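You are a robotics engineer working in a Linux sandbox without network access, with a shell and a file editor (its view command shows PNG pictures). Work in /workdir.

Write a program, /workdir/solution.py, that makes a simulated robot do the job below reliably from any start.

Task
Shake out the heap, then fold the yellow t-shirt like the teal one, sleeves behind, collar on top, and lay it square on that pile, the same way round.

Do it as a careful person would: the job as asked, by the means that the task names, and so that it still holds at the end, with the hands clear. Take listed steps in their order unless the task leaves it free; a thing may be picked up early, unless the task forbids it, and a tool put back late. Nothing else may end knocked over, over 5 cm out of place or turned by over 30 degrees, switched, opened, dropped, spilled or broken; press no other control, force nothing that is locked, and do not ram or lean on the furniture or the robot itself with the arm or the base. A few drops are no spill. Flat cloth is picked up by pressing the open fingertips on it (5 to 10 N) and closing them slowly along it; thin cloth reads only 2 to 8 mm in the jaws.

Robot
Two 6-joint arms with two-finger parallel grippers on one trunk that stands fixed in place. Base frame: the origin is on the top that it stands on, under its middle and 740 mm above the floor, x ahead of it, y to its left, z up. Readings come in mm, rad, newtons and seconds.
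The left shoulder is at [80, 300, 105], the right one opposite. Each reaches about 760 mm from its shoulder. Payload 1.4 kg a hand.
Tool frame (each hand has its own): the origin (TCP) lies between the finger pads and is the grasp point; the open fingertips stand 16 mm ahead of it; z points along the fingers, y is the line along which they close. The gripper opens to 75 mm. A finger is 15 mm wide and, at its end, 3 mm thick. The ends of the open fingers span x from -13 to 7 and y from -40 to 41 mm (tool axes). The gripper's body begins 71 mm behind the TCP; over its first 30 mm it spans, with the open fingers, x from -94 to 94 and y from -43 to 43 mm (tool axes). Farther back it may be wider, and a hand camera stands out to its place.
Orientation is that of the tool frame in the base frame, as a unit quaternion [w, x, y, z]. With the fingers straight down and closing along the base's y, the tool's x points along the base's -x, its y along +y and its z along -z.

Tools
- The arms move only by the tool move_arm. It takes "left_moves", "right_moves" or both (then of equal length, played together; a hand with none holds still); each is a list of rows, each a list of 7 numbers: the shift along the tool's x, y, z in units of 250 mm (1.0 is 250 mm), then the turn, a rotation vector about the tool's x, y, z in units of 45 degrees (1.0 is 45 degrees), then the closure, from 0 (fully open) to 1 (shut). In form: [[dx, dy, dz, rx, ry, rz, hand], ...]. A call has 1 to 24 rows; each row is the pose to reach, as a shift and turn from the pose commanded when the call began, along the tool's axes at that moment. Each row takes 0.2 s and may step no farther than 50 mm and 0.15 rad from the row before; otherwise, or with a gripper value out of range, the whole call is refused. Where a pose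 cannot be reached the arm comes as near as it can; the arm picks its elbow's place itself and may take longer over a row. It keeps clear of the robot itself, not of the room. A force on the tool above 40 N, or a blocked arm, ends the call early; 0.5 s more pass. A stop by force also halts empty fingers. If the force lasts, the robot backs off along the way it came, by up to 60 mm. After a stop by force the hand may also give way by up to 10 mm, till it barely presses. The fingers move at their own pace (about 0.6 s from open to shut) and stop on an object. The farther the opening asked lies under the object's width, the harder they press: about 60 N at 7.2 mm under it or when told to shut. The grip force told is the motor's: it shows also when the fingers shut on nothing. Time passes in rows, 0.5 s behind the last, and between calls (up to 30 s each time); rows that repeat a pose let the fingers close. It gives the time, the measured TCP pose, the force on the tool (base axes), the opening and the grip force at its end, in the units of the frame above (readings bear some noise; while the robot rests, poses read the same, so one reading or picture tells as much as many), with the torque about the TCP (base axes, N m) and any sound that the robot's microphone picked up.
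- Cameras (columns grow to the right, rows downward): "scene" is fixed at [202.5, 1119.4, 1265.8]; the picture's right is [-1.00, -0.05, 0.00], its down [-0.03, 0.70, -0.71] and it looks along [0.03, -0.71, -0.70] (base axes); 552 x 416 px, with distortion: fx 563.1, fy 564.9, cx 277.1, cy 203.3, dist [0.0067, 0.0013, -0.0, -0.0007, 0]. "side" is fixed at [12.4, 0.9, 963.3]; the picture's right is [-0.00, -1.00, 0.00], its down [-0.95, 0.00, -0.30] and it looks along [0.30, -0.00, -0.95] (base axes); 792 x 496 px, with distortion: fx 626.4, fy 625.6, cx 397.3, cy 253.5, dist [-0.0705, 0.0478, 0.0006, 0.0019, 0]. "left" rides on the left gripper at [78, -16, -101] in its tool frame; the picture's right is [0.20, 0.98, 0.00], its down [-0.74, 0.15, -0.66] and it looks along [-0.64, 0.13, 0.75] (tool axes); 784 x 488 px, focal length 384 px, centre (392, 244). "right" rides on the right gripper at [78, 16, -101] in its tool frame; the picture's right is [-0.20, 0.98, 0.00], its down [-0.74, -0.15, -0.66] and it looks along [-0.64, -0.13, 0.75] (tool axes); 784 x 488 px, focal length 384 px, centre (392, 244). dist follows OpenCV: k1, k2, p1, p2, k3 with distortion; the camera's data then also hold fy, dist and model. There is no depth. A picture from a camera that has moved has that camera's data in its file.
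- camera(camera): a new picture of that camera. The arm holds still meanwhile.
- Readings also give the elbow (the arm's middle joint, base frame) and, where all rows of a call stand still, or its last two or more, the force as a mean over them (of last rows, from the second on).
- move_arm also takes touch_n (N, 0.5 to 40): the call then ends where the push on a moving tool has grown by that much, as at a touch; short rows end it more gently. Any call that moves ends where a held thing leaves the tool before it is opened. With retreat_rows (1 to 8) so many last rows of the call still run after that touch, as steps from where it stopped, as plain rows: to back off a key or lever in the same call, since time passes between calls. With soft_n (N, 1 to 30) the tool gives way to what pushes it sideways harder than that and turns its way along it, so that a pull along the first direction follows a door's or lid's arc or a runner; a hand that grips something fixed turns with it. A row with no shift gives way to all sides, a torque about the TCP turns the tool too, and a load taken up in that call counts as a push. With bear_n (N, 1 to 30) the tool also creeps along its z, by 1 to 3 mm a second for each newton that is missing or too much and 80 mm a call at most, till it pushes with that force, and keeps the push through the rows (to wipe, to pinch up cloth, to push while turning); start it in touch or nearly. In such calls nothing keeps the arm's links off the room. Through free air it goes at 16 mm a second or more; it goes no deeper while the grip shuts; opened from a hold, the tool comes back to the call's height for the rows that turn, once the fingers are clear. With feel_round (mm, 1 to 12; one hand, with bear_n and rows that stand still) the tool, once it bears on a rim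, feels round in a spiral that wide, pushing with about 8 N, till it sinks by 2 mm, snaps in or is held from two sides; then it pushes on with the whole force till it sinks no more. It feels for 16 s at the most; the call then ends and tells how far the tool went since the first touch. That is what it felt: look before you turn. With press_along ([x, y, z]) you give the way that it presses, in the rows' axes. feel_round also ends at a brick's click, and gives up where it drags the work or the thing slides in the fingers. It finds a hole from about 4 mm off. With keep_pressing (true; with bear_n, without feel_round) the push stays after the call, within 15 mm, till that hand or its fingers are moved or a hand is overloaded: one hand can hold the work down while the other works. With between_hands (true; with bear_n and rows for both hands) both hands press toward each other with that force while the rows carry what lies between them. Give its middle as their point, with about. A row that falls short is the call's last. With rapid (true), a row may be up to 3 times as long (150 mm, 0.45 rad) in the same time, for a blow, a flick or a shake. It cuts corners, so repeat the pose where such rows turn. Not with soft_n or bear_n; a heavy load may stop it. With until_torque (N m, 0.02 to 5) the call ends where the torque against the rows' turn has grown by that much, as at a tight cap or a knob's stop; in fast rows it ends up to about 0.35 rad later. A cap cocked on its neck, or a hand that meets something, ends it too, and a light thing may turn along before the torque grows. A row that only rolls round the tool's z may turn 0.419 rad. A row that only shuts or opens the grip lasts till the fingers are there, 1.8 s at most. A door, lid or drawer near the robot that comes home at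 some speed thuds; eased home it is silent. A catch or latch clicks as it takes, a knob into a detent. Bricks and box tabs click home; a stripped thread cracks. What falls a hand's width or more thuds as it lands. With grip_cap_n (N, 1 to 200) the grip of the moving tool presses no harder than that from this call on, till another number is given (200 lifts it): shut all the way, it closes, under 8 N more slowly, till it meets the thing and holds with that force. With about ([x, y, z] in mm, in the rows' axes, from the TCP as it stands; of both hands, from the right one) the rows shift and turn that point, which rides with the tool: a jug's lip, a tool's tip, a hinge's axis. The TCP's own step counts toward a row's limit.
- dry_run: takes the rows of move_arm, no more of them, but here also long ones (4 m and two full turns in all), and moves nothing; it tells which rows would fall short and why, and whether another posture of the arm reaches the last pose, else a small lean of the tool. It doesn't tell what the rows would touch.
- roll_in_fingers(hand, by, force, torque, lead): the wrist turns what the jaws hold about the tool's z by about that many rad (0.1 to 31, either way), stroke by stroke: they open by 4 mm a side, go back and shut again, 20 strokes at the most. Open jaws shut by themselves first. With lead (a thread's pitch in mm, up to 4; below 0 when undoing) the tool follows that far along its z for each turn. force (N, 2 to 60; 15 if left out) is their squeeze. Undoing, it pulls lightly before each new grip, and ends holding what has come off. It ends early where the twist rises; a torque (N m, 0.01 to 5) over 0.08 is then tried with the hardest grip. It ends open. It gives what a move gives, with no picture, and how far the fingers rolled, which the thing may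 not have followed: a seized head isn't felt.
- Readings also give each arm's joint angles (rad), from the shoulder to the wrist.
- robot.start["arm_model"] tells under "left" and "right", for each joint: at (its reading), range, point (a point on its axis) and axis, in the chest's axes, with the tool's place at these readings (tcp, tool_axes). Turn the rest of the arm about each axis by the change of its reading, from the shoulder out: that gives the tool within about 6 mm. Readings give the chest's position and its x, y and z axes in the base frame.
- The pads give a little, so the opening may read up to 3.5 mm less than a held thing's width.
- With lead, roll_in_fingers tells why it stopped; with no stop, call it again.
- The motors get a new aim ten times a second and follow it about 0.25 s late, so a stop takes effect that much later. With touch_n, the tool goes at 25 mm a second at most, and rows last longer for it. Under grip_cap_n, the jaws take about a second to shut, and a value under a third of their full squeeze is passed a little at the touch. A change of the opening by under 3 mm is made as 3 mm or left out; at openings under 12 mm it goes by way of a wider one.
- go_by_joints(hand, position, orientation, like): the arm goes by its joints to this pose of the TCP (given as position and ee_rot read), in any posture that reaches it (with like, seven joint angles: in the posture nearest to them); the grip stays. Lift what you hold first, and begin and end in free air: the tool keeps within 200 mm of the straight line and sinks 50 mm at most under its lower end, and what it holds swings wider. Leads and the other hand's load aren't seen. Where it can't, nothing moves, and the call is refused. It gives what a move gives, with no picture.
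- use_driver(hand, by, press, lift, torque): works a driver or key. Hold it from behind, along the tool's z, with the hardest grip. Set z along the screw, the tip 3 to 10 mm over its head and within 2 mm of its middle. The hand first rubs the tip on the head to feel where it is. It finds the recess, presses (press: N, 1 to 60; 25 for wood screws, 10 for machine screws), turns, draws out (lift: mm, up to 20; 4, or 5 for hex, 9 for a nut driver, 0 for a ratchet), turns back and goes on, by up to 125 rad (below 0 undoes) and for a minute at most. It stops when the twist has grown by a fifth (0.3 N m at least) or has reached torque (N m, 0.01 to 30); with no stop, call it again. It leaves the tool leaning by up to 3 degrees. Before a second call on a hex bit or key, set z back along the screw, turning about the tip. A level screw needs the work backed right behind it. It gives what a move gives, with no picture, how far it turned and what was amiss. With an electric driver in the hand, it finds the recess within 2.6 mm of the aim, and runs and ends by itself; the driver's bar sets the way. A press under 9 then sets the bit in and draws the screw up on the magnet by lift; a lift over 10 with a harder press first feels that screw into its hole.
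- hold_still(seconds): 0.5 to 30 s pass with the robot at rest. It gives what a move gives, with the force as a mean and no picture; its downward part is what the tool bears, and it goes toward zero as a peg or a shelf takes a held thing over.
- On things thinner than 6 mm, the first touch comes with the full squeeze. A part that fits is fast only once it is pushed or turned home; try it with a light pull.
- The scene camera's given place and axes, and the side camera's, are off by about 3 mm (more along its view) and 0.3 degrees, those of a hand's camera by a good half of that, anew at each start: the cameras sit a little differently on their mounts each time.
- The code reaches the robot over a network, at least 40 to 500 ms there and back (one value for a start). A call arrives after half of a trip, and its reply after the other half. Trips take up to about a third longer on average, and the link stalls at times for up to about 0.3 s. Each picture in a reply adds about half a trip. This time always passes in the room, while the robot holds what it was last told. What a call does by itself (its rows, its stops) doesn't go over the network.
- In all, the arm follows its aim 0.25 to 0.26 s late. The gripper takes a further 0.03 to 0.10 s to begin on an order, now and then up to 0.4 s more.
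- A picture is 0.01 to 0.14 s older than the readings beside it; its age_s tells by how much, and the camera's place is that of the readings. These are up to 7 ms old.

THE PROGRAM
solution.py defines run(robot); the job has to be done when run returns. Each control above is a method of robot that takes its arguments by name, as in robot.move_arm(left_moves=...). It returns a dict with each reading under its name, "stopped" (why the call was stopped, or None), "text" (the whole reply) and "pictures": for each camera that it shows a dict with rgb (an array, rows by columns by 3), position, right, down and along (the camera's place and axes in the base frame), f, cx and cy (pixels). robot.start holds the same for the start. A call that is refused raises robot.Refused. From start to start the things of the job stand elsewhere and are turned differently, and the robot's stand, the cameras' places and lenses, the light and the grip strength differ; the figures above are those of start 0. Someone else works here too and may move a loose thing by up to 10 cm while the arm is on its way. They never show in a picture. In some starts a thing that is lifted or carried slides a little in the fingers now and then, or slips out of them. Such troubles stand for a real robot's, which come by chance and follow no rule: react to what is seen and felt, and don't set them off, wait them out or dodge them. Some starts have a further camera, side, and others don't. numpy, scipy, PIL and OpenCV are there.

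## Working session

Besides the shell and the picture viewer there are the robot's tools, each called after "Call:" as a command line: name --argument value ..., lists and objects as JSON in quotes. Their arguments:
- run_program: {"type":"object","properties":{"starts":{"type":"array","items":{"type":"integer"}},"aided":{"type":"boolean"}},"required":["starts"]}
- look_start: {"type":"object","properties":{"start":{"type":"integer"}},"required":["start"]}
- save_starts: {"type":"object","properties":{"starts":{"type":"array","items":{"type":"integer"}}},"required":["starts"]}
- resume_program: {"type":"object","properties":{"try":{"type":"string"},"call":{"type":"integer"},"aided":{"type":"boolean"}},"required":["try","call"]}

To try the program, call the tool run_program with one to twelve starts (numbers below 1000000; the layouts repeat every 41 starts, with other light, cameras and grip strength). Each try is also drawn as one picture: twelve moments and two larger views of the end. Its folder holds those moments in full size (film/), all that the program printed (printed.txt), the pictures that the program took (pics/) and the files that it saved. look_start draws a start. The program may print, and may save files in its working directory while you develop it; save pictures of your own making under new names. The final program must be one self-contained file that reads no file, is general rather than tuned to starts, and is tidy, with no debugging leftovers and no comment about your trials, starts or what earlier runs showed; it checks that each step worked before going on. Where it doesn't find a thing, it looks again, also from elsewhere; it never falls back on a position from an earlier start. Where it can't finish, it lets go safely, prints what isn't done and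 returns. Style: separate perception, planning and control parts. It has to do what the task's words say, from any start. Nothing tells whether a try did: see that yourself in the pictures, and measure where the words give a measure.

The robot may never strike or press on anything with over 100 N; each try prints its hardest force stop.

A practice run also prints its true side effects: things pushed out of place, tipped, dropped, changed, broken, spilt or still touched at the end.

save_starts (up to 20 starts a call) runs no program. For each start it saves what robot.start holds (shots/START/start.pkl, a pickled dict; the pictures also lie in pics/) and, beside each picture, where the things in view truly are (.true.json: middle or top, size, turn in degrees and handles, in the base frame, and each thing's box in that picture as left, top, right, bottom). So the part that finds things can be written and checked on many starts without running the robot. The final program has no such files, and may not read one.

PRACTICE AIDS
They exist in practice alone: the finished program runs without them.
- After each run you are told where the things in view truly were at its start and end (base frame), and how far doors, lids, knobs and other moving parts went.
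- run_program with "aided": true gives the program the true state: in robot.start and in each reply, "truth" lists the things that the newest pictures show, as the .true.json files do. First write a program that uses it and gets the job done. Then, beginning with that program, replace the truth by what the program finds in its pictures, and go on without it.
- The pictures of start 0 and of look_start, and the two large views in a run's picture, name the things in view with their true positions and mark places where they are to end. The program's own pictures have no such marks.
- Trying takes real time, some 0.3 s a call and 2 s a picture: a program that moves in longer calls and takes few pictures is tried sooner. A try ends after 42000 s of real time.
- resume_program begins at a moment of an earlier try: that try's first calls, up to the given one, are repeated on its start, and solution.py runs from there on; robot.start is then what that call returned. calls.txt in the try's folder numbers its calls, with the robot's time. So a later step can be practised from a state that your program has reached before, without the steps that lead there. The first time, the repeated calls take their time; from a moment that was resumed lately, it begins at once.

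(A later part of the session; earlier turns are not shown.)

```bash
cd /workdir && cat src/20_control.py dev/hook.py dev/prim.py dev/e8.py
```

```text
# ----------------------------------------------------------------------------------------------
# Control: the arms' kinematics and moves
# ----------------------------------------------------------------------------------------------

OPEN, SHUT = 0.0, 1.0
FULL_GAP = 75.0
TIP_AHEAD = 16.0


def grip_for(gap):
    return float(np.clip(1 - gap / FULL_GAP, OPEN, SHUT))


def tool_axes(yaw, lean=0.0, toward=None):
    """Fingers down and closing across `yaw`; then their tips lean toward a heading (`yaw` if none)."""
    hinge = -left_of(direction(yaw if toward is None else toward))
    return turned(Rotation.from_euler("ZY", [yaw, np.pi]).as_matrix(), lean * at_height(hinge, 0.0))


def yaw_of(axes):
    """The yaw that the tool has once it is stood upright."""
    hinge = np.cross(axes[:, 2], [0.0, 0.0, -1.0])
    upright = turned(axes, unit(hinge) * np.arctan2(np.linalg.norm(hinge), -axes[2, 2]))
    return heading(-upright[:, 0])


def turn_between(a, b):
    """The rotation vector that takes the axes a to the axes b, in the base frame."""
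    return Rotation.from_matrix(b @ a.T).as_rotvec()


def turned(axes, rotvec):
    return Rotation.from_rotvec(rotvec).as_matrix() @ axes


@dataclass
class Pose:
    position: np.ndarray
    axes: np.ndarray
    grip: float = OPEN

    def moved(self, shift):
        return replace(self, position=self.position + np.asarray(shift, float))


class Arm:
    """The kinematics of one arm, from the model that the robot gives."""

    JOINTS = [0, 1, 3, 4, 5, 6]
    LIMIT_MARGIN = np.array([0.1, 0.1, 0.1, 0.05, 0.3, 0.06])
    STRAIGHTEST_ELBOW = 0.62

    def __init__(self, model, chest):
        self.rest = np.array(model["at"])[self.JOINTS]
        limits = np.array(model["range"])[self.JOINTS]
        self.low, self.high = limits[:, 0] + self.LIMIT_MARGIN, limits[:, 1] - self.LIMIT_MARGIN
        self.low[2] = self.STRAIGHTEST_ELBOW
        self.points = np.array(model["point"])[self.JOINTS] + chest
        self.axes = np.array([unit(a) for a in np.array(model["axis"])[self.JOINTS]])
        self.cross = [np.cross(np.eye(3), a) for a in self.axes]
        self.tcp = np.array(model["tcp"]) + chest
        self.tool = Rotation.from_matrix(np.array(model["tool_axes"]).T).as_matrix()
        self.foot = self.points[0, :2]

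    def forward(self, joints):
        """The TCP, the tool's axes, and a point and the axis of each joint."""
        rot, shift, points, axes = np.eye(3), np.zeros(3), [], []
        for point, axis, k, angle in zip(self.points, self.axes, self.cross, joints - self.rest):
            points.append(rot @ point + shift)
            axes.append(rot @ axis)
            step = np.eye(3) + np.sin(angle) * k + (1 - np.cos(angle)) * k @ k
            shift = shift + rot @ (point - step @ point)
            rot = rot @ step
        return rot @ self.tcp + shift, rot @ self.tool, np.array(points), np.array(axes)

    def nearest(self, pose, seed=None):
        """The reachable pose nearest to this one; the position counts before the turn.

        Gives its joints, the pose, and by how much (mm, rad) it falls short.
        """
        joints, weight = np.clip(self._seed(pose) if seed is None else seed, self.low, self.high), 20.0
        for _ in range(40):
            tcp, tool, points, axes = self.forward(joints)
            error = np.r_[pose.position - tcp, weight * turn_between(tool, pose.axes)]
            jacobian = np.r_[np.cross(axes, tcp - points).T, weight * axes.T]
            free = np.ones(6, bool)
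            while True:
                j = jacobian * free
                step = np.linalg.solve(j.T @ j + 40 * np.eye(6), j.T @ error)
                blocked = free & (((joints <= self.low) & (step < 0)) | ((joints >= self.high) & (step > 0)))
                if not blocked.any():
                    break
                free &= ~blocked
            size = np.abs(step).max()
            if size < 1e-3:
                break
            joints = np.clip(joints + step * min(1.0, 0.3 / size), self.low, self.high)
        short = np.linalg.norm(error[:3]), np.linalg.norm(error[3:]) / weight
        if short[0] > 1.0 or short[1] > 0.005:
            pose = Pose(tcp if short[0] > 1.0 else pose.position, tool, pose.grip)
        return joints, pose, short

    def _seed(self, pose):
        """A posture with the arm swung toward the pose and the hand rolled toward it."""
        seed = self.rest.copy()
        bearing = self.bearing(pose.position)
        seed[0] += self.axes[0, 2] * bearing
        seed[5] += self.axes[5, 2] * wrap(yaw_of(pose.axes) - bearing)
        return seed

    def bearing(self, point):
        return heading(np.asarray(point[:2]) - self.foot)

    def distance(self, point):
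        return float(np.linalg.norm(np.asarray(point[:2]) - self.foot))


class Line:
    """A move of the TCP, straight or swinging round the arm's foot; the tool turns as the joints would take it."""

    def __init__(self, arm, start, goal, swing=False):
        self.arm, self.start, self.swing = arm, start, swing
        self.first, reached, _ = arm.nearest(start)
        self.last, self.goal, _ = arm.nearest(goal)
        self.offset = turn_between(reached.axes, start.axes)
        self.length = np.linalg.norm(self.goal.position - start.position)
        self.turn = np.linalg.norm(turn_between(start.axes, self.goal.axes))

    def at(self, part):
        if part >= 1:
            return self.goal
        ends, weights = (self.start.position, self.goal.position), (1 - part, part)
        position = np.dot(weights, ends)
        if self.swing:
            distance = np.dot(weights, [self.arm.distance(end) for end in ends])
            position[:2] = self.arm.foot + distance * direction(np.dot(weights, [self.arm.bearing(end) for end in ends]))
        joints = np.dot(weights, (self.first, self.last))
        wanted = Pose(position, self.arm.forward(joints)[1], np.dot(weights, (self.start.grip, self.goal.grip)))
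        pose = self.arm.nearest(wanted, joints)[1]
        return replace(pose, axes=turned(pose.axes, (1 - part) * self.offset))


class Body:
    """Both arms: keeps the commanded poses and turns paths in the base frame into rows."""

    ROWS_A_CALL = 24

    def __init__(self, robot):
        self.robot = robot
        self.reading = robot.start
        chest = np.array(robot.start["chest position"])
        self.arms = {h: Arm(robot.start["arm_model"][h], chest) for h in HANDS}
        self.pose, self.exact = {}, {}
        for hand in HANDS:
            self._take_measured_pose(hand)

    def gap(self, hand):
        return self.reading[hand + "_finger_gap"]

    def position(self, hand):
        return np.array(self.reading[hand + "_position"], float)

    def force(self, hand):
        return np.array(self.reading[hand + "_ft_force"], float)

    def _take_measured_pose(self, hand):
        w, x, y, z = self.reading[hand + "_ee_rot"]
        grip = SHUT if self.reading[hand + "_finger_force"] > 8 else grip_for(self.gap(hand))
        self.pose[hand] = Pose(self.position(hand), Rotation.from_quat([x, y, z, w]).as_matrix(), grip)
        self.exact[hand] = False

    def picture(self, camera):
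        return self.robot.camera(camera=camera)["pictures"][camera]

    def jump(self, hand, pose):
        """Go through free air by the joints; this also makes the commanded pose known exactly."""
        joints, pose, _ = self.arms[hand].nearest(pose)
        x, y, z, w = Rotation.from_matrix(pose.axes).as_quat()
        self.reading = self.robot.go_by_joints(
            hand=hand, position=pose.position.tolist(), orientation=[w, x, y, z],
            like=np.insert(joints, 2, 0.0).tolist())
        if self.reading["stopped"]:
            self._take_measured_pose(hand)
        else:
            self.pose[hand], self.exact[hand] = replace(pose, grip=self.pose[hand].grip), True

    def move(self, *waypoints, step=48.0, rapid=False):
        """Go through waypoints, each a dict of hand: Pose, and of "step" (mm a row) or "rows".

        The tools lean where the arms need it. Returns False if the move ended early.
        """
        rows = self.rows(waypoints, step, rapid)
        while rows:
            count = self._rows_in_call(rows)
            if not self._play(rows[:count], rapid):
                return False
            rows = rows[count:]
        return True

    def _rows_in_call(self, rows):
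        """A call takes a limited number of rows, and well under half a turn in all."""
        for count, row in enumerate(rows[:self.ROWS_A_CALL]):
            if any(np.linalg.norm(turn_between(self.pose[h].axes, pose.axes)) > 2.0 for h, pose in row.items()):
                return count
        return self.ROWS_A_CALL

    def rows(self, waypoints, step, rapid):
        hands = [h for h in HANDS if any(h in w for w in waypoints)]
        longest, widest = (148.0, 0.42) if rapid else (49.0, 0.14)
        rows, now = [], dict(self.pose)
        for waypoint in waypoints:
            lines = {h: Line(self.arms[h], now[h], waypoint.get(h, now[h]), waypoint.get("swing", False))
                     for h in hands}
            length = max(line.length for line in lines.values())
            count = int(np.ceil(max(waypoint.get("rows", length / waypoint.get("step", step)), length / longest,
                                    max(line.turn for line in lines.values()) / widest, 1)))
            while True:
                part = [{h: line.at((k + 1) / count) for h, line in lines.items()} for k in range(count)]
                excess = max(max(np.linalg.norm(turn_between(a[h].axes, b[h].axes)) / widest,
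                                 np.linalg.norm(a[h].position - b[h].position) / longest)
                             for a, b in zip([now] + part, part) for h in hands)
                if excess <= 1:
                    break
                if count > 100:
                    raise GiveUp("an arm finds no smooth way to its next place")
                count = max(count + 1, int(count * min(excess, 2.0)))
            rows += part
            now.update(part[-1])
        return rows

    def _moves(self, rows):
        moves = {}
        for hand in rows[0]:
            start = self.pose[hand]
            moves[hand + "_moves"] = [
                np.r_[start.axes.T @ (row[hand].position - start.position) / 250.0,
                      start.axes.T @ turn_between(start.axes, row[hand].axes) / (np.pi / 4),
                      np.clip(row[hand].grip, OPEN, SHUT)].tolist() for row in rows]
        return moves

    def _play(self, rows, rapid):
        self.reading = self.robot.move_arm(**self._moves(rows), **({"rapid": True} if rapid else {}))
        astray = any(np.linalg.norm(self.position(h) - pose.position) > 40 for h, pose in rows[-1].items())
        if self.reading["stopped"] or "out of reach" in self.reading["text"] or astray:
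            for hand in rows[0]:
                self._take_measured_pose(hand)
            return False
        self.pose.update(rows[-1])
        return True


import os, time, json, pickle, sys, traceback
_LOG=open('log.txt','a')
def log(*a):
    print(*[np.round(x,1).tolist() if isinstance(x,np.ndarray) else (round(x,2) if isinstance(x,float) else x) for x in a],file=_LOG,flush=True)
START=int(''.join(c for c in os.getcwd().split('start')[-1].split('_')[0] if c.isdigit()) or 0)
class Spy:
    def __init__(s,r):
        s._r=r; s.start=r.start; s.Refused=r.Refused; s.n=0; s.truth=None; s.t0=time.time(); s._truth(r.start)
    def _truth(s,out):
        for t in out.get('truth') or []:
            if 'yellow' in t['name']: s.truth=t
    def __getattr__(s,name):
        f=getattr(s._r,name)
        def g(**kw):
            t=time.time()
            try: out=f(**kw)
            except Exception as e:
                log('REFUSED',name,str(e)[:300]); raise
            s.n+=1; s._truth(out)
            if name=='camera':
                T=s.truth or {}
                log(f"#{s.n} t={out.get('time')} cam {kw['camera']} open={T.get('lies_open')} top={T.get('top_z')} own={T.get('own_corners')} neck={T.get('neck')}".replace('.0,',',').replace('.0]',']'))
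            elif name!='dry_run':
                hs=[h for h in HANDS if h+'_moves' in kw or kw.get('hand')==h]
                log(f"#{s.n} t={out['time']} real {time.time()-t:.0f} {name} n={len(kw.get(hs[0]+'_moves',[])) if hs else 0}",*[f"| {h[0]} {np.round(out[h+'_position']).astype(int).tolist()} gap {out[h+'_finger_gap']} F {np.round(out[h+'_ft_force']).astype(int).tolist()}" for h in hs],out['stopped'] or '',*[l for l in out['text'].split('\n') if (':' not in l[:60] and not l.startswith('stopped') or 'sound' in l or 'short' in l) and 'joints allow' not in l])
            return out
        return g
def keep(name,rgb): cv2.imwrite(name+'.png',np.ascontiguousarray(rgb[...,::-1]))
D=np.radians
SIDE={'left':1,'right':-1}
X,Y=np.array([1.,0]),np.array([0.,1])
def park(b):
    P={h:Pose(np.array([190.,s*540,230]),tool_axes(s*D(62),D(30)),b.pose[h].grip) for h,s in SIDE.items()}
    b.move(dict(P,swing=True))
    for h in HANDS:
        if not b.exact[h]: b.jump(h,P[h])
def reach(b,h,pose):
    _,_,(e,s)=b.arms[h].nearest(pose); return e<1.5 and s<0.02
def grasp_axes(b,h,xy,line,later=(),lean0=0.):
    """line: heading of the jaws' plane; later: (xy, turn) pairs the hand goes through afterwards -> yaw, lean, dev"""
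    arm=b.arms[h]; az=arm.bearing(xy); best=None; r=arm.distance(xy)
    for flip in (0,np.pi):
        y0=az+wrap(line+flip-az)
        twist=max([0]+[abs(y0+t-arm.bearing(p))-D(108) for p,t in later])
        for dev in (0,15,-15,30,-30,45,-45,60,-60,75,-75):
            y=y0+D(dev)
            if abs(y-az)>D(108): continue
            if r<175 and -D(20)<(y-az)*-SIDE[h]<D(45): continue
            for lean in (0,10,20,28,35):
                cost=abs(dev)+0.5*lean+0.1*np.degrees(abs(y-az))+0.7*np.degrees(twist)
                if best and cost>=best[0]: break
                l=D(max(lean,lean0))*np.sign(np.cos(y-az))
                if all(reach(b,h,Pose(at_height(xy,z),tool_axes(y,l))) for z in (10,50)): best=(cost,y,l,y0); break
    return best and best[1:]
def upright(b,h,xyz,yaw,grip=1,lean=None):
    arm=b.arms[h]; az=arm.bearing(xyz); yaw=az+np.clip(yaw-az,-D(110),D(110))
    for l in ([lean] if lean is not None else range(0,105,5)):
        p=Pose(np.array(xyz,float),tool_axes(yaw,D(l),az),grip)
        if reach(b,h,p): break
    return p
def pinch(b,grabs,gap=44,floor=0.,high=110):
    """grabs: hand->(xy,yaw,lean)"""
    g=1-gap/75
    zs={h:14-0.028*b.arms[h].distance(v[0]) for h,v in grabs.items()}
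    def W(z,g,rel=False,**kw): return dict({h:Pose(at_height(v[0],floor+z+(zs[h] if rel else 0)),tool_axes(v[1],v[2]),g) for h,v in grabs.items()},**kw)
    ok=b.move(W(high,g,swing=True)) and b.move(W(36,g),W(0,g,True,rows=2),W(-2,g+(1-g)*.3,True),W(0,g+(1-g)*.6,True),W(-2,1,True),W(0,1,True),W(3,1,True),W(6,1,True),W(28,1))
    log('gaps',{h:b.gap(h) for h in grabs})
    if not ok: raise GiveUp('pinch')
def let_go(b,away,gap=35,up=110):
    g=1-gap/75
    W=lambda k,z,**kw: dict({h:replace(b.pose[h].moved([*(np.array(a)*k),z]),grip=g) for h,a in away.items()},**kw)
    b.move(W(0,3,rows=2),W(0.5,12,rows=2),W(1,45),W(1,up))
def slip_off(b,away,gap=16,up=90,rise=4):
    W=lambda k,z,**kw: dict({h:replace(b.pose[h].moved([*(np.array(a)*k),z]),grip=grip_for(gap)) for h,a in away.items()},**kw)
    must(b.move(W(0.1,0),W(0.2,0),W(1,rise,rows=3),W(1,30),W(1,up)),'slip off')
def look(b,z=4.):
    park(b); pic=b.picture('side')
    rgb,seen=Map.draw(pic,z); m=is_yellow(rgb)&seen&(Map.grid()[...,0]<570)
    return ndimage.binary_fill_holes(largest_part(m))
def inward(m,p,r=35):
    P=Map.points(np.argwhere(m)); q=P[np.linalg.norm(P-p,axis=1)<r]
    return unit(q.mean(0)-p) if len(q) else unit(P.mean(0)-p)
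def depth_in(m,p):
    c=Map.cells(p).round().astype(int); return float(ndimage.distance_transform_edt(m)[c[0],c[1]]*Map.CELL)
def must(ok,what):
    if not ok: raise GiveUp(what)
def hang_two(b,pts,ins,width,length,yc=-35.,xn=135.,shake=True,inset=22):
    """pts, ins: hand -> corner, direction into the cloth"""
    q={h:pts[h]+ins[h]*inset for h in HANDS}
    e=unit(q['left']-q['right']); flipped=(ins['left']+ins['right'])@left_of(e)>0
    G={}; yaws={}
    for h,s in SIDE.items():
        a=wrap(2*(heading(ins[h])+np.pi/2-heading(e)))/2; y0=heading(e)+a
        t_hang=np.pi/2-y0; t_end=np.pi/2+(-a if flipped else a)-y0
        g=grasp_axes(b,h,q[h],y0,[((450,yc+s*width/2),t_hang),((xn,yc+s*width/2),t_end)]); must(g,'no grasp')
        G[h]=(q[h],g[0],g[1]); yaws[h]=(g[2]+t_hang,g[2]+t_end)
    log('hang',{h:np.round([*G[h][0],np.degrees(G[h][1]),np.degrees(G[h][2]),*np.degrees(yaws[h])]).tolist() for h in HANDS})
    pinch(b,G)
    def W(x,z,k=0,w=width,lean=None,**kw): return dict({h:upright(b,h,(x,yc+s*w/2,z),yaws[h][0]+k*(yaws[h][1]-yaws[h][0]),lean=lean) for h,s in SIDE.items()},**kw)
    H=length+40; x0=(q['left'][0]+q['right'][0])/2
    must(b.move(W(np.clip(x0-80,300,400),260,w=min(width,np.linalg.norm(q['left']-q['right']))-10),W(420,H,lean=88)),'lift')
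    if shake: must(b.move(*[W(420+dx,H+dz,lean=88,rows=1) for dx,dz in ((50,-60),(-50,20),(50,-60),(-50,20),(0,0))],rapid=True),'shake')
    b.picture('scene')
    must(b.move(W(575,H-30),W(575,170),W(480,80,0.3),W(300,45,0.7),W(xn,26,1)),'lay')
    slip_off(b,{h:(-20,s*16) for h,s in SIDE.items()})
def fold(b,grabs,n,end_z=32,rise=0.75,gap=44,lean0=0,turn=None,floor=0.,rows=10):
    """grabs: hand -> (point, distance to go, jaw line); n: the way across"""
    G={}; turn=turn or {h:0 for h in grabs}
    for h,(p,d,line) in grabs.items():
        g=grasp_axes(b,h,p,line,[(p+n*d,turn[h])],lean0); must(g,'no grasp'); G[h]=(p,g[0],g[1],g[2])
    log('fold',{h:np.round([*G[h][0],np.degrees(G[h][1]),np.degrees(G[h][2]),grabs[h][1]]).tolist() for h in G})
    pinch(b,{h:g[:3] for h,g in G.items()},gap,floor)
    way=[]
    for f in np.linspace(0,1,rows+1)[1:]:
        w={}
        for h,(p,d,line) in grabs.items():
            a=np.pi*f; xyz=at_height(p+n*d*(1-np.cos(a))/2,26+f*(end_z-26)+rise*d/2*np.sin(a))
            yaw=G[h][1]+f*(G[h][3]+turn[h]-G[h][1])
            w[h]=Pose(xyz,tool_axes(yaw,D(lean0)*np.sign(np.cos(yaw-b.arms[h].bearing(xyz)))),1) if lean0 else upright(b,h,xyz,yaw)
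        way.append(w)
    must(b.move(*way),'fold')
    slip_off(b,{h:n*30 for h in grabs})
def frame(T):
    H=[np.array(c[:2]) for c in T['own_corners'][:2]]; neck=np.array(T['neck'][:2])
    u=unit(neck-(H[0]+H[1])/2); return neck-424*u,u,left_of(u)
def edge_at(m,o,u,v,uu,s,w=8):
    P=Map.points(np.argwhere(m))-o; k=abs(P@u-uu)<w
    return s*np.percentile(s*(P[k]@v),99)
def side_fold(b,m,o,u,v,s,order='sh',half=92):
    h='left' if s*v[1]>0 else 'right'
    for what in order:
        P=Map.points(np.argwhere(m))-o; U,V=P@u,s*(P@v)
        if what=='h':
            u0=np.percentile(U[(V>100)&(V<150)],0.5); uu=u0+24; e=s*edge_at(m,o,u,v,u0+35,s)
        elif what=='m': uu=215; e=s*edge_at(m,o,u,v,uu,s)
        else:
            k=U>240; e=np.percentile(V[k],99.9); uu=float(np.mean(U[k&(V>e-35)])); e=s*edge_at(m,o,u,v,uu,s)
        log('edge',what,s,float(uu),float(e))
        if e>half+22: fold(b,{h:(o+u*uu+v*s*(e-16),2*(e-half)-32,heading(u))},-s*v); m=look(b)
    return m
def box(m,u):
    P=Map.points(np.argwhere(m)); v=left_of(u); U,V=P@u,P@v
    a,c=np.percentile(U,[1,99]),np.percentile(V,[1,99]); return u*a.mean()+v*c.mean(),np.ptp(a),np.ptp(c)
def pile_truth(robot):
    t=[t for t in robot.start['truth'] if 'teal' in t['name']][0]; return np.array(t['centre'][:2]),direction(D(t['yaw']-90))
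def half_fold(b,m,o,u,v,which,h='right'):
    P=Map.points(np.argwhere(m))-o; U,V=P@u,P@v; vc=np.mean(np.percentile(V[U>300],[1,99])); k=abs(V-vc)<25
    u0,u1=np.percentile(U[k],[0.3,99.7]); log('strip',float(u0),float(u1),float(vc))
    if which=='collar': fold(b,{h:(o+u*(u1-30)+v*vc,u1-u0-52,heading(v))},-u,end_z=44,rise=0.55,gap=36,rows=14)
    else: fold(b,{h:(o+u*(u0+20)+v*vc,u1-u0-42,heading(v))},u,end_z=44,rise=0.55,rows=14)
def drag_on(b,m,u,pc,pu,z=95):
    c,L,W=box(m,u); v=left_of(u); pv=left_of(pu); log('packet',c,float(L),float(W))
    p=c+v*(W/2-16); g=grasp_axes(b,'left',p,heading(u)); pinch(b,{'left':(p,g[0],g[1])},gap=50,floor=3)
    turn=wrap(heading(pu)-heading(u)); end=pc+pv*(W/2-16)
    P=lambda xy,z,k,**kw: dict(left=upright(b,'left',at_height(xy,z),g[0]+k*turn),**kw)
    a=end-pv*260; a[0]=max(a[0],240)
    must(b.move(P((p+a)/2+[20,0],z-20,0.5,step=25),P(a,z,1,step=25),P(end-pv*120,z+15,1,step=25),P(end-pv*30,z,1,step=25),P(end,72,1,step=15)),'drag')
    let_go(b,{'left':pv*14},gap=50,up=70)
import re
def feasible(b,way):
    t=b.robot._r.dry_run(**b._moves([{h:b.arms[h].nearest(w[h])[1] for h in HANDS if h in w} for w in way]))['text']
    if 'short' in t: log('dry',t[:200])
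    return 'short' not in t
def arc(p,shift,f,end_z,rise):
    a=np.pi*f; return at_height(p+shift*(1-np.cos(a))/2,26+f*(end_z-26)+rise*np.linalg.norm(shift)/2*np.sin(a))
def side_fold2(b,m,o,u,v,s,half=94,loss=(12,24)):
    far='left' if s>0 else 'right'; near='right' if s>0 else 'left'
    P=Map.points(np.argwhere(m))-o; U,V=P@u,s*(P@v)
    u0=np.percentile(U[(V>100)&(V<150)],0.5); eh=s*edge_at(m,o,u,v,u0+40,s)
    k=U>240; e=np.percentile(V[k],99.9); uu=float(np.mean(U[k&(V>e-35)]))-8; es=s*edge_at(m,o,u,v,uu,s)
    pn=o+u*(u0+9)+v*s*(eh-17); dn=2*(eh-10-half)-loss[0]; pf=o+u*uu+v*s*(es-9); df=2*(es-12-half)-loss[1]
    log('side2',s,pn,float(dn),pf,float(df))
    yn=heading(u)+s*D(80); gf=grasp_axes(b,far,pf,heading(u)+s*D(15))
    way=[]
    for f in np.linspace(0,1,11)[1:]:
        way.append({near:Pose(arc(pn,-s*v*dn,f,30,0.9),tool_axes(yn-s*D(80)*min(1,f*1.2),D(28),yn),1),far:upright(b,far,arc(pf,-s*v*df,f,34,0.75),gf[0]-s*D(30)*f)})
    G={near:(pn,yn,D(28)),far:(pf,gf[0],gf[1])}
    pre={near:Pose(np.array([180.,-s*40,130]),tool_axes(s*D(70),D(25)),.4),far:Pose(at_height(pf,110),tool_axes(gf[0],gf[1]),.4)}
    b.move(dict(pre,swing=True))
    for margin in (10,20,30,40): feasible(b,[{near:w[near].moved([0,s*margin,0]),far:w[far]} for w in [{h:Pose(at_height(g[0],z),tool_axes(*g[1:])) for h,g in G.items()} for z in (80,5)]+way]) and log('margin',margin)
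    pinch(b,G,gap=40,high=80); must(b.move(*way),'fold2'); slip_off(b,{h:-s*v*30 for h in HANDS},up=70)
    b.move({near:replace(pre[near],grip=.6),far:b.pose[far].moved([0,s*100,40])})
    return look(b)
def half_hem(b,m,o,u,v,h='right',short=24):
    P=Map.points(np.argwhere(m))-o; U,V=P@u,P@v
    vc=np.mean(np.percentile(V[U<80],[1,99])); vt=np.mean(np.percentile(V[U>300],[1,99]))
    u0=np.percentile(U[abs(V-vc)<25],0.3); u1=np.percentile(U[abs(V-vt)<25],99.7); log('strip',float(u0),float(u1),float(vc),float(vt))
    p=o+u*(u0+10)+v*vc; q=o+u*(u1-short-14)+v*vt
    fold(b,{h:(p,np.linalg.norm(q-p),heading(v))},unit(q-p),end_z=44,rise=0.6,rows=14,gap=42)
def hang_lay(b,p,d_in,L,start,way_dir,top=42,turn=0,gap=50,floor=3,ahead=25,inset=18):
    """p: middle of an edge; d_in: into the packet; start: where the lower edge is to touch; way_dir: the way of laying"""
    h='left'; q=p+d_in*inset; end=start+way_dir*(L-inset)
    g=grasp_axes(b,h,q,heading(d_in)+np.pi/2,[(start,turn),(end,turn)]); must(g,'no grasp'); log('carry',q,np.degrees(g),start,end)
    pinch(b,{h:(q,g[0],g[1])},gap=gap,floor=floor); l=L-inset+10
    P=lambda xy,z,k,**kw: dict({h:upright(b,h,at_height(xy,z),g[0]+k*turn)},**kw)
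    must(b.move(P(q+d_in*40,100,0,step=30),P(q+d_in*110,l+10,0,step=30),P(q+d_in*110,l+90,0,step=30)),'lift'); b.picture('scene')
    must(b.move(P(start,top+l+45,1,step=35,swing=True),P(start,top+l+45,1),P(start,top+l+45,1)),'carry'); b.picture('scene')
    must(b.move(P(start,top+l+4,1,step=15),P(start+way_dir*40,top+l-15,1,step=15),P(start+way_dir*(l-70+ahead),top+70,1,step=22),P(end,top+32,1,step=15)),'lay')
    let_go(b,{h:way_dir*10},gap=gap,up=70)
def look_pile(b):
    b.move({'left':Pose(np.array([200,40,200.]),tool_axes(D(-60),D(30)),0.3),'swing':True}); b.picture('side')
def run(robot):
    robot=Spy(robot); b=Body(robot)
    try: job(robot,b)
    except GiveUp as e: log('GIVEUP',e); print('giveup',e); let_go(b,{h:(0,0) for h in HANDS},up=50); look(b)
def job(robot,b):
    m=look(b); C=[np.array(c[:2]) for c in robot.truth['own_corners']]
    if C[0][0]>300:
        H=sorted(C[:2],key=lambda p:-p[1]); e=unit(H[0]-H[1])
        hang_two(b,dict(zip(HANDS,H)),{h:unit(left_of(e)-s*e) for h,s in SIDE.items()},292,430,shake=False,yc=-5,inset=15); m=look(b)
    o,u,v=frame(robot.truth)
    m=side_fold2(b,m,o,u,v,1); m=side_fold2(b,m,o,u,v,-1)
    half_hem(b,m,o,u,v); m=look(b,12)
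    c,L,W=box(m,u); log('packet',c,float(L),float(W)); pc,pu=pile_truth(robot)
    hang_lay(b,c-u*L/2,u,L,pc-pu*L/2,pu,turn=wrap(heading(pu)-heading(u))); look_pile(b)
```

```bash
cd /workdir && cat dev/steps.py dev/show.py dev/brief.sh dev/mk.sh dev/fake.py dev/data.py dev/util.py; cat runs/017_start8/log.txt | cut -c1-260; ls runs/017_start8 runs/017_start8/pics; tail -30 runs/017_start8/calls.txt
```

```text
import sys; sys.path.insert(0,'/workdir/dev')
from show import *
run=glob.glob(f'/workdir/runs/{sys.argv[1]}*')[0]; L=looks(run); k=int(sys.argv[2]) if len(sys.argv)>2 else 0
ims=[draw(f,T,res=1.3,xr=(70,560),yr=(-290,230) if T['neck'][1]<200 else (130,650)) for f,T in L[k:]]
for f,T in looks(run,'scene'): ims.append(cv2.resize(loadpic(f)['rgb'],(400,302),interpolation=cv2.INTER_AREA))
save('/workdir/tmp/a.png',tile(ims,min(4,len(ims))))
import sys,re,os; sys.path.insert(0,'/workdir/dev')
from util import *
def looks(run,cam='side'):
    """pictures of a camera with the truth logged beside each"""
    fs=[f for f in sorted(glob.glob(f'{run}/pics/*_{cam}.png')) if not os.path.basename(f).startswith('000')]
    T=[]
    for l in open(f'{run}/log.txt'):
        m=re.match(rf'#(\d+) .*cam {cam} open=(\S+) top=(\S+) own=(.*) neck=(.*)',l)
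        if m: T.append(dict(n=int(m[1]),open=eval(m[2]),top=eval(m[3]),own=eval(m[4]),neck=eval(m[5])))
    return list(zip(fs[len(fs)-len(T):],T))
def draw(f,T,xr=(90,560),yr=(-400,250),res=1.7,label=''):
    im=ortho(loadpic(f),z=5,xr=xr,yr=yr,res=res).copy()
    if T and T['own']:
        for p,c in zip(T['own']+[T['neck']],[(255,0,0)]*2+[(0,0,255)]*2+[(0,160,0)]):
            cv2.circle(im,(int((yr[1]-p[1])/res),int((xr[1]-p[0])/res)),4,c,1,cv2.LINE_AA)
    cv2.putText(im,f"{label} #{T['n']} {T['open']}" if T else label,(3,14),0,0.5,(0,0,0),1,cv2.LINE_AA)
    return im
if __name__=='__main__':
    ims=[]; n=int(sys.argv[2]); sl=eval('slice('+sys.argv[3]+')') if len(sys.argv)>3 else slice(None)
    res=float(sys.argv[4]) if len(sys.argv)>4 else 1.7
    for run in sorted(glob.glob(f'/workdir/runs/{sys.argv[1]}')):
        for f,T in [x for x in looks(run) if (x[1]['top'] or 0)<150][sl]: ims.append(draw(f,T,label=run.split('start')[-1],res=res))
    save('/workdir/tmp/a.png',tile(ims,n))
#!/bin/bash
# the log without the uneventful moves
for d in "$@"; do echo "== $d"; grep -v "go_by.*\] *$" $d/log.txt | grep -v "move_arm.*F \[[-0-9, ]*\] *$" | grep -v "cam s" | cut -c1-${W:-260}; done
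#!/bin/bash
cd /workdir; cat src/*.py dev/hook.py "$@" > solution.py; python3 -m py_compile solution.py; date
"""a kinematic stand-in for the robot, to catch plain errors before a run"""
import sys,os,pickle,json,glob,copy,numpy as np
from scipy.spatial.transform import Rotation as Rot
class Fake:
    class Refused(Exception): pass
    def __init__(s,n,run=None,k=None):
        s.start=pickle.load(open(f'/workdir/shots/{n}/start.pkl','rb'))
        s.start['truth']=json.load(open(f'/workdir/shots/{n}/pics/000_side.true.json'))['things']
        s.st=copy.deepcopy(s.start); s.pics=dict(s.start['pictures'])
        if run:
            sys.path.insert(0,'/workdir/dev'); from show import looks,loadpic
            f,T=[x for x in looks(glob.glob(f'/workdir/runs/{run}_start{n}*')[0]) if x[1]['n']==int(k)][0]; s.pics['side']=loadpic(f)
            for t in s.start['truth']+s.st['truth']:
                if 'yellow' in t['name']: t.update(own_corners=T['own'],neck=T['neck'])
    def out(s): return dict(s.st,text='',stopped=None)
    def camera(s,camera): return dict(s.out(),pictures={camera:s.pics[camera]})
    def dry_run(s,**kw): return dict(text='all rows are reached',stopped=None)
    def hold_still(s,seconds): s.st['time']+=seconds; return s.out()
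    def go_by_joints(s,hand,position,orientation,like=None):
        s.st[hand+'_position']=list(position); s.st[hand+'_ee_rot']=list(orientation); s.st['time']+=2; return s.out()
    def move_arm(s,rapid=False,**kw):
        for h in ('left','right'):
            if h+'_moves' not in kw: continue
            m=np.array(kw[h+'_moves']); assert len(m)<=24
            q=s.st[h+'_ee_rot']; R=Rot.from_quat([*q[1:],q[0]]); k=3 if rapid else 1
            mm=np.r_[np.zeros((1,7)),m]
            assert np.linalg.norm(np.diff(mm[:,:3],axis=0),axis=1).max()*250<=50*k
            rr=Rot.from_rotvec(mm[:,3:6]*np.pi/4); assert (rr[:-1].inv()*rr[1:]).magnitude().max()<=0.15*k
            if np.linalg.norm(np.diff(mm[:,3:6],axis=0),axis=1).max()*np.pi/4>0.15*k: print('rotvec step',np.linalg.norm(np.diff(mm[:,3:6],axis=0),axis=1).max()*np.pi/4)
            s.st[h+'_position']=(np.array(s.st[h+'_position'])+R.apply(m[-1,:3]*250)).tolist()
            q=(R*rr[-1]).as_quat(); s.st[h+'_ee_rot']=[q[3],*q[:3]]; s.st[h+'_finger_gap']=round(max(75*(1-m[-1,6]),4),1)
        s.st['time']=round(s.st['time']+0.7+0.2*len(m),1)
        return s.out()
if __name__=='__main__':
    n=int(sys.argv[1]); d=f'/workdir/tmp/fake_start{n}'; os.makedirs(d,exist_ok=True); os.chdir(d)
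    if os.path.exists('log.txt'): os.remove('log.txt')
    sys.path.insert(0,'/workdir'); import solution
    solution.run(Fake(n,*sys.argv[2:])); print(open('log.txt').read() if os.path.exists('log.txt') else '')
exec(open('/workdir/dev/lib.py').read())
from show import looks,loadpic,save,tile,ortho
def dataset(pat='*'):
    out=[]
    for run in sorted(glob.glob(f'/workdir/runs/{pat}')):
        if not os.path.exists(run+'/log.txt'): continue
        last=None
        for f,T in looks(run):
            if not T['own'] or T['own']==last or T['top']>150: continue
            last=T['own']; out.append((os.path.basename(run).replace('_start','/')+f"#{T['n']}",f,T))
    return out
def mask_of(f):
    rgb,seen=Map.draw(loadpic(f),4.); m=is_yellow(rgb)&seen&(Map.grid()[...,0]<570)
    return rgb,ndimage.binary_fill_holes(largest_part(m))
def crop(im,y0=290,y1=-370,x0=580,x1=70):
    a=Map.cells([x0,y0]).astype(int); z=Map.cells([x1,y1]).astype(int); return im[a[0]:z[0],a[1]:z[1]]
def dots(im,P,c,r=1):
    for p in Map.cells(np.atleast_2d(P)): cv2.circle(im,(int(round(p[1])),int(round(p[0]))),r,c,-1)
import numpy as np, cv2, pickle, json, glob
def project(cam, P):
    P=np.asarray(P,float)-np.asarray(cam['position'],float)
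    z=P@np.asarray(cam['along'],float); x=P@np.asarray(cam['right'],float)/z; y=P@np.asarray(cam['down'],float)/z
    if 'dist' in cam:
        k1,k2,p1,p2,k3=cam['dist']; r2=x*x+y*y
        g=1+k1*r2+k2*r2*r2+k3*r2**3
        x,y=x*g+2*p1*x*y+p2*(r2+2*x*x), y*g+p1*(r2+2*y*y)+2*p2*x*y
    u=cam['f']*x+cam['cx']; v=cam.get('fy',cam['f'])*y+cam['cy']
    u=np.where(z>1,u,-1e4)
    return np.stack([u,v],-1)
def ortho(cam,z=0,xr=(-150,650),yr=(-600,850),res=1.0,grid=False):
    xs=np.arange(xr[1],xr[0],-res); ys=np.arange(yr[1],yr[0],-res)
    X,Y=np.meshgrid(xs,ys,indexing='ij')
    uv=project(cam,np.stack([X,Y,np.full_like(X,z)],-1)).astype(np.float32)
    im=cv2.remap(cam['rgb'],uv[...,0],uv[...,1],cv2.INTER_CUBIC)
    if grid:
        im=im.copy()
        for x in range(-200,1000,100):
            r=int((xr[1]-x)/res)
            if 0<=r<im.shape[0]:
                im[r,::4]=(0,0,255); cv2.putText(im,str(x),(2,r),0,0.4,(255,0,0),1)
        for y in range(-1000,1000,100):
            c=int((yr[1]-y)/res)
            if 0<=c<im.shape[1]:
                im[::4,c]=(0,0,255); cv2.putText(im,str(y),(c,12),0,0.4,(255,0,0),1)
    return im
def loadpic(path):
    cam=json.load(open(path[:-4]+'.json')); cam['rgb']=cv2.imread(path)[...,::-1].copy(); return cam
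def start(s): return pickle.load(open(f'/workdir/shots/{s}/start.pkl','rb'))
def save(name,im): cv2.imwrite(name,np.ascontiguousarray(im[...,::-1]))
def tile(ims,n):
    h=max(i.shape[0] for i in ims); w=max(i.shape[1] for i in ims)
    ims=[cv2.copyMakeBorder(i,0,h-i.shape[0]+2,0,w-i.shape[1]+2,0) for i in ims]
    while len(ims)%n: ims.append(np.zeros_like(ims[0]))
    return np.vstack([np.hstack(ims[i:i+n]) for i in range(0,len(ims),n)])
def truth(s,name):
    for cam in ('side','scene'):
        for t in json.load(open(f'/workdir/shots/{s}/pics/000_{cam}.true.json'))['things']:
            if name in t['name']: return t
#1 t=63.7 real 1 move_arm n=1 | l [189, 539, 229] gap 44.5 F [-1, 0, 0] | r [190, -539, 228] gap 45.6 F [-1, 1, -2] 
#2 t=64.8 real 1 go_by_joints n=0 | l [189, 540, 229] gap 44.5 F [0, 1, 1] 
#3 t=65.8 real 1 go_by_joints n=0 | r [191, -538, 228] gap 45.6 F [0, 0, -1] 
#4 t=None cam side open=0.69 top=44.0 own=[[521, 57, 5], [483, -260, 10], [206, -284, 19], [219, 149, 1]] neck=[331, -73, 6]
hang {'left': [509.0, 48.0, -52.0, 20.0, -90.0, -135.0], 'right': [474.0, -248.0, 38.0, 0.0, 90.0, 135.0]}
#5 t=71.1 real 3 move_arm n=18 | l [510, 51, 114] gap 44.5 F [-5, 3, -3] | r [472, -250, 111] gap 45.6 F [-6, -1, -2] 
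#6 t=74.2 real 12 move_arm n=11 | l [509, 44, 32] gap 3.1 F [-7, 2, -1] | r [474, -245, 31] gap 3.1 F [-3, -1, 0] 
gaps {'left': 3.1, 'right': 3.1}
#7 t=78.6 real 27 move_arm n=16 | l [421, 140, 464] gap 3.1 F [2, 0, 2] | r [422, -149, 462] gap 2.7 F [1, 1, 3] 
#8 t=None cam scene open=0.15 top=480.0 own=[[427, 138, 470], [426, -143, 455], [472, -188, 130], [473, 157, 128]] neck=[424, 11, 56]
#9 t=84.8 real 37 move_arm n=23 | l [138, 134, 26] gap 2.0 F [2, -2, 2] | r [137, -143, 26] gap 2.7 F [2, 2, 1] 
#10 t=87.4 real 13 move_arm n=8 | l [116, 160, 112] gap 16.0 F [1, 1, -2] | r [115, -170, 112] gap 15.6 F [1, 0, -2] 
#11 t=91.3 real 2 move_arm n=14 | l [276, 316, 178] gap 16.0 F [0, 0, -1] | r [273, -318, 179] gap 15.6 F [-2, 1, -3] 
#12 t=94.3 real 2 move_arm n=11 | l [188, 537, 227] gap 16.0 F [-1, -1, -2] | r [189, -536, 227] gap 15.6 F [0, 1, 0] 
#13 t=None cam side open=0.91 top=33.0 own=[[119, 141, 15], [120, -158, 14], [450, -169, 18], [456, 107, 13]] neck=[536, 17, 1]
side2 1 [118.8, 120.6] 71.73 [418.7, 157.9] 77.59
#14 t=98.7 real 2 move_arm n=14 | l [422, 256, 134] gap 40.1 F [-5, 1, -2] | r [268, -111, 153] gap 39.8 F [0, -1, 3] 
#15 t=100.7 real 1 move_arm n=3 | l [418, 158, 112] gap 45.2 F [-3, 1, -1] | r [184, -41, 133] gap 45.9 F [0, 0, 1] 
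margin 10
margin 20
margin 30
dry right hand would fall short: row 2 (row 2: the arm would meet the robot's body; short by 5.0 mm and 0.0 rad; another posture of the arm reaches the last pose)
#16 t=104.5 real 1 move_arm n=4 | l [420, 157, 87] gap 39.4 F [1, 1, 1] | r [117, 114, 81] gap 39.8 F [0, -2, 0] 
#17 t=107.4 real 20 move_arm n=10 | l [416, 156, 26] gap 4.4 F [-2, 2, -2] | r [123, 128, 29] gap 3.1 F [-1, 1, 1] 
gaps {'right': 3.1, 'left': 4.4}
#18 t=111.9 real 43 move_arm n=18 | l [418, 82, 41] gap 4.4 F [-3, 1, 0] | r [128, 56, 37] gap 3.1 F [2, 2, 1] 
#19 t=114.3 real 19 move_arm n=7 | l [426, 52, 94] gap 16.3 F [4, -1, 1] | r [125, 17, 94] gap 16.3 F [0, -2, -2] 
#20 t=117.0 real 8 move_arm n=9 | l [429, 148, 139] gap 16.3 F [1, -1, 0] | r [178, -40, 125] gap 28.2 F [0, 1, 0] 
#21 t=120.9 real 2 move_arm n=14 | l [261, 516, 214] gap 16.3 F [2, 1, 2] | r [274, -474, 209] gap 28.2 F [1, 0, -2] 
#22 t=122.5 real 1 move_arm n=3 | l [192, 540, 229] gap 16.3 F [1, 1, 1] | r [191, -538, 225] gap 28.2 F [1, 0, 0] 
#23 t=None cam side open=0.68 top=45.0 own=[[138, 50, 43], [118, -160, 13], [439, -161, 18], [423, 34, 5]] neck=[514, 32, 2]
side2 -1 [124.4, -151.9] 100.81 [426.9, -179.3] 160.5
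#24 t=127.3 real 3 move_arm n=14 | l [268, 107, 152] gap 40.8 F [0, 0, 1] | r [424, -275, 132] gap 43.2 F [-2, 1, -1] 
#25 t=128.9 real 1 move_arm n=3 | l [179, 40, 134] gap 43.9 F [1, 1, 0] | r [425, -181, 113] gap 43.2 F [-4, -2, -2] 
margin 10
dry left hand would fall short: row 2 (row 2: the arm would meet the robot's body; short by 17.0 mm and 0.0 rad; another posture of the arm reaches the last pose)
dry left hand would fall short: row 2, 3 (row 2: the arm would meet the other arm; short by 55.0 mm and 0.0 rad; another posture of the arm reaches the last pose)
right hand would fall short: row 3 (row 3
dry left hand would fall short: row 1, 2, 3 (row 1: the arm would meet the other arm; short by 8.0 mm and 0.0 rad; another posture of the arm reaches the last pose)
right hand would fall short: row 3 (row
#26 t=132.6 real 1 move_arm n=5 | l [125, -151, 82] gap 40.8 F [0, 1, 0] | r [427, -180, 83] gap 40.1 F [1, 0, 1] 
#27 t=135.5 real 24 move_arm n=10 | l [128, -155, 26] gap 1.7 F [0, 1, 0] | r [424, -178, 27] gap 2.7 F [0, 0, -1] 
gaps {'left': 1.7, 'right': 2.7}
#28 t=140.1 real 58 move_arm n=18 | l [118, -52, 32] gap 1.7 F [0, -2, 2] | r [417, -22, 38] gap 2.7 F [-4, -4, -1] 
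#29 t=141.7 real 23 move_arm n=9 | l [117, -48, 28] gap 15.6 F [0, -2, -1] | r [417, -7, 36] gap 15.6 F [5, 3, 0]  left hand out of reach, approached as far as the arm can: row 3 (row 3: the arm would meet the robot's body; short by 9.0 mm and 0.0 rad)
GIVEUP slip off
#30 t=143.8 real 16 move_arm n=6 | l [118, -43, 73] gap 35.4 F [1, 1, -1] | r [416, -7, 76] gap 34.7 F [0, 1, -1] 
#31 t=148.6 real 3 move_arm n=19 | l [191, 545, 221] gap 35.4 F [1, 0, -1] | r [193, -543, 232] gap 34.7 F [1, -1, 1] 
#32 t=149.7 real 1 go_by_joints n=0 | l [191, 542, 226] gap 35.4 F [0, 0, 0] 
#33 t=150.7 real 1 go_by_joints n=0 | r [192, -542, 231] gap 34.7 F [0, 1, 0] 
#34 t=None cam side open=0.51 top=42.0 own=[[115, 87, 8], [90, -40, 24], [425, -22, 5], [415, 23, 5]] neck=[506, 17, 2]
runs/017_start8:
calls.txt
film
film.png
log.txt
pics
printed.txt
solution.py

runs/017_start8/pics:
038_side.json
038_side.png
042_side.json
042_side.png
048_scene.json
048_scene.png
055_side.json
055_side.png
073_side.json
073_side.png
091_side.json
091_side.png
40 94.7 s camera
41 98.7 s move_arm
42 100.7 s move_arm
43 101.0 s dry_run
44 101.5 s dry_run
45 101.9 s dry_run
46 102.3 s dry_run
47 104.5 s move_arm
48 107.4 s move_arm
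49 111.9 s move_arm
50 114.3 s move_arm
51 117.0 s move_arm
52 120.9 s move_arm
53 122.5 s move_arm
54 122.8 s camera
55 127.3 s move_arm
56 128.9 s move_arm
57 129.3 s dry_run
58 129.7 s dry_run
59 130.2 s dry_run
60 130.6 s dry_run
61 132.6 s move_arm
62 135.5 s move_arm
63 140.1 s move_arm
64 141.7 s move_arm
65 143.8 s move_arm
66 148.6 s move_arm
67 149.7 s go_by_joints
68 150.7 s go_by_joints
69 151.1 s camera
```

View /workdir/start0/pics/000_scene.png

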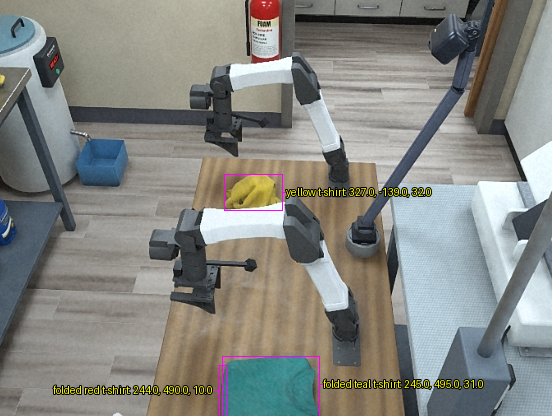

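```bash
cd /workdir && python3 dev/steps.py 017 0; cat dev/e9.py; cat dev/e5.py
```

```text
import re
def run(robot):
    robot=Spy(robot); b=Body(robot); R=robot._r
    for s in (1,-1):
      far='left' if s>0 else 'right'; near='right' if s>0 else 'left'
      b.move({near:Pose(np.array([200.,-s*120,200]),tool_axes(s*D(30),D(20)),.4),far:Pose(np.array([380.,s*300,200]),tool_axes(0,D(20)),.4),'swing':True})
      for h in HANDS: b.jump(h,b.pose[h])
      for yc in (-40,-10):
       for yaw,l0 in ((0,0),(30,0),(30,20),(50,0),(50,25),(-30,0)):
        out=[]
        for l1,fx in ((0,420),(20,420),(35,420),(20,460)):
            way=[]
            for f in (-1,0,.25,.5,.75,1):
                a=np.pi*max(f,0); k=(1-np.cos(a))/2; z=110 if f<0 else 15+f*15
                pn=np.array([140,yc+s*(142-100*k),z+40*np.sin(a)]); pf=np.array([fx,yc+s*(205-225*k),z+85*np.sin(a)])
                an=turned(tool_axes(s*D(yaw),D(l0)*(1-k)),D(l1)*k*np.array([s,0,0]))
                way.append({near:b.arms[near].nearest(Pose(pn,an,1))[1],far:upright(b,far,pf,0)})
            t=R.dry_run(**b._moves(way))['text']; m=re.search(r'(left|right) hand would fall short: row ([\d, ]+) \(row \d+: (.*?); short by ([\d.]+)',t)
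            out.append(f"{m[1][0]}{m[2].replace(', ','')}{'A' if 'other' in m[3] else 'B' if 'body' in m[3] else 'R'}" if m else 'ok')
        log(s,yc,yaw,l0,out)
def depth_in(m,p):
    c=Map.cells(p).round().astype(int); return float(ndimage.distance_transform_edt(m)[c[0],c[1]]*Map.CELL)
def lay_two(b,pl,pr,dl,dr,width,style,yc=-60.,drop=400,probe=(),xn=135,inset=16):
    ql,qr=pl+dl*inset,pr+dr*inset
    gl=grasp_axes(b,'left',ql,heading(dl)); gr=grasp_axes(b,'right',qr,heading(dr))
    log('two',pl,pr,gl,gr,width,style)
    if gl is None or gr is None: return False
    pinch(b,{'left':(ql,*gl),'right':(qr,*gr)})
    def W(x,z,l,w=width,**kw): return dict({h:Pose(np.array([x,yc+s*w/2,z]),tool_axes(-s*D(30),D(l)),1) for h,s in SIDE.items()},**kw)
    H=drop+50
    b.move(W(350,280,50,min(width,np.linalg.norm(ql-qr))-20),W(400,H,80))
    for w in probe: b.move(W(400,H,80,width+w))
    b.move(*[W(400+dx,H+dz,80,rows=1) for dx,dz in ((50,-60),(-50,30),(50,-60),(-50,30),(0,0))],rapid=True)
    b.picture('scene')
    if style==0: b.move(W(500,H-20,85),W(470,H-110,65),W(xn+20,50,0),W(xn,30,0))
    elif style==1: b.move(W(580,H-20,95),W(580,110,50),W(480,70,30),W(xn,30,0))
    else: b.move(W(230,H,80),W(230,H,80),W(520,H-40,80,rows=2),W(500,H-170,60,rows=1),W(400,150,35,rows=1),W(xn,30,0,step=60),rapid=True)
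    let_go(b,HANDS,(-15,0)); return True
def run(robot):
    robot=Spy(robot); b=Body(robot)
    v=[1,8,24,26,13,15,23,36,2,17,35,3].index(START)
    m=look(b); T=robot.truth
    p=np.array(T['own_corners'][2][:2]); hang_drag(b,'right',p,inward(m,p))
    m=look(b); T=robot.truth
    P=Map.points(np.argwhere(m)); pl=P[np.argmax(P[:,1])]; pr=P[np.argmin(P[:,1])]
    S=np.array(T['own_corners'][3][:2])
    if depth_in(m,S)<8 and S[1]>pl[1]-70: pl=S
    lay_two(b,pl,pr,inward(m,pl),inward(m,pr),min(np.linalg.norm(pl-pr)-45,440),v%3,drop=350,probe=(15,30) if v<4 else ())
    for it in range(3):
        m=look(b); T=robot.truth
        H=sorted([np.array(c[:2]) for c in T['own_corners'][:2]],key=lambda p:-p[1]); S=sorted([np.array(c[:2]) for c in T['own_corners'][2:]],key=lambda p:-p[1])
        dh=[depth_in(m,p) for p in H]; ds=[depth_in(m,p) for p in S]; log('hem',H,dh,'sleeves',S,ds)
        if max(dh)<12 and np.linalg.norm(H[0]-H[1])>190 and H[0][1]-H[1][1]>100:
            lay_two(b,H[0],H[1],inward(m,H[0]),inward(m,H[1]),245,v%3,probe=(15,30) if v<4 else ()); break
        elif max(ds)<20 and it<2: 
            if not lay_two(b,S[0],S[1],inward(m,S[0]),inward(m,S[1]),420,v%3,drop=350): break
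        else: break
    look(b)
```

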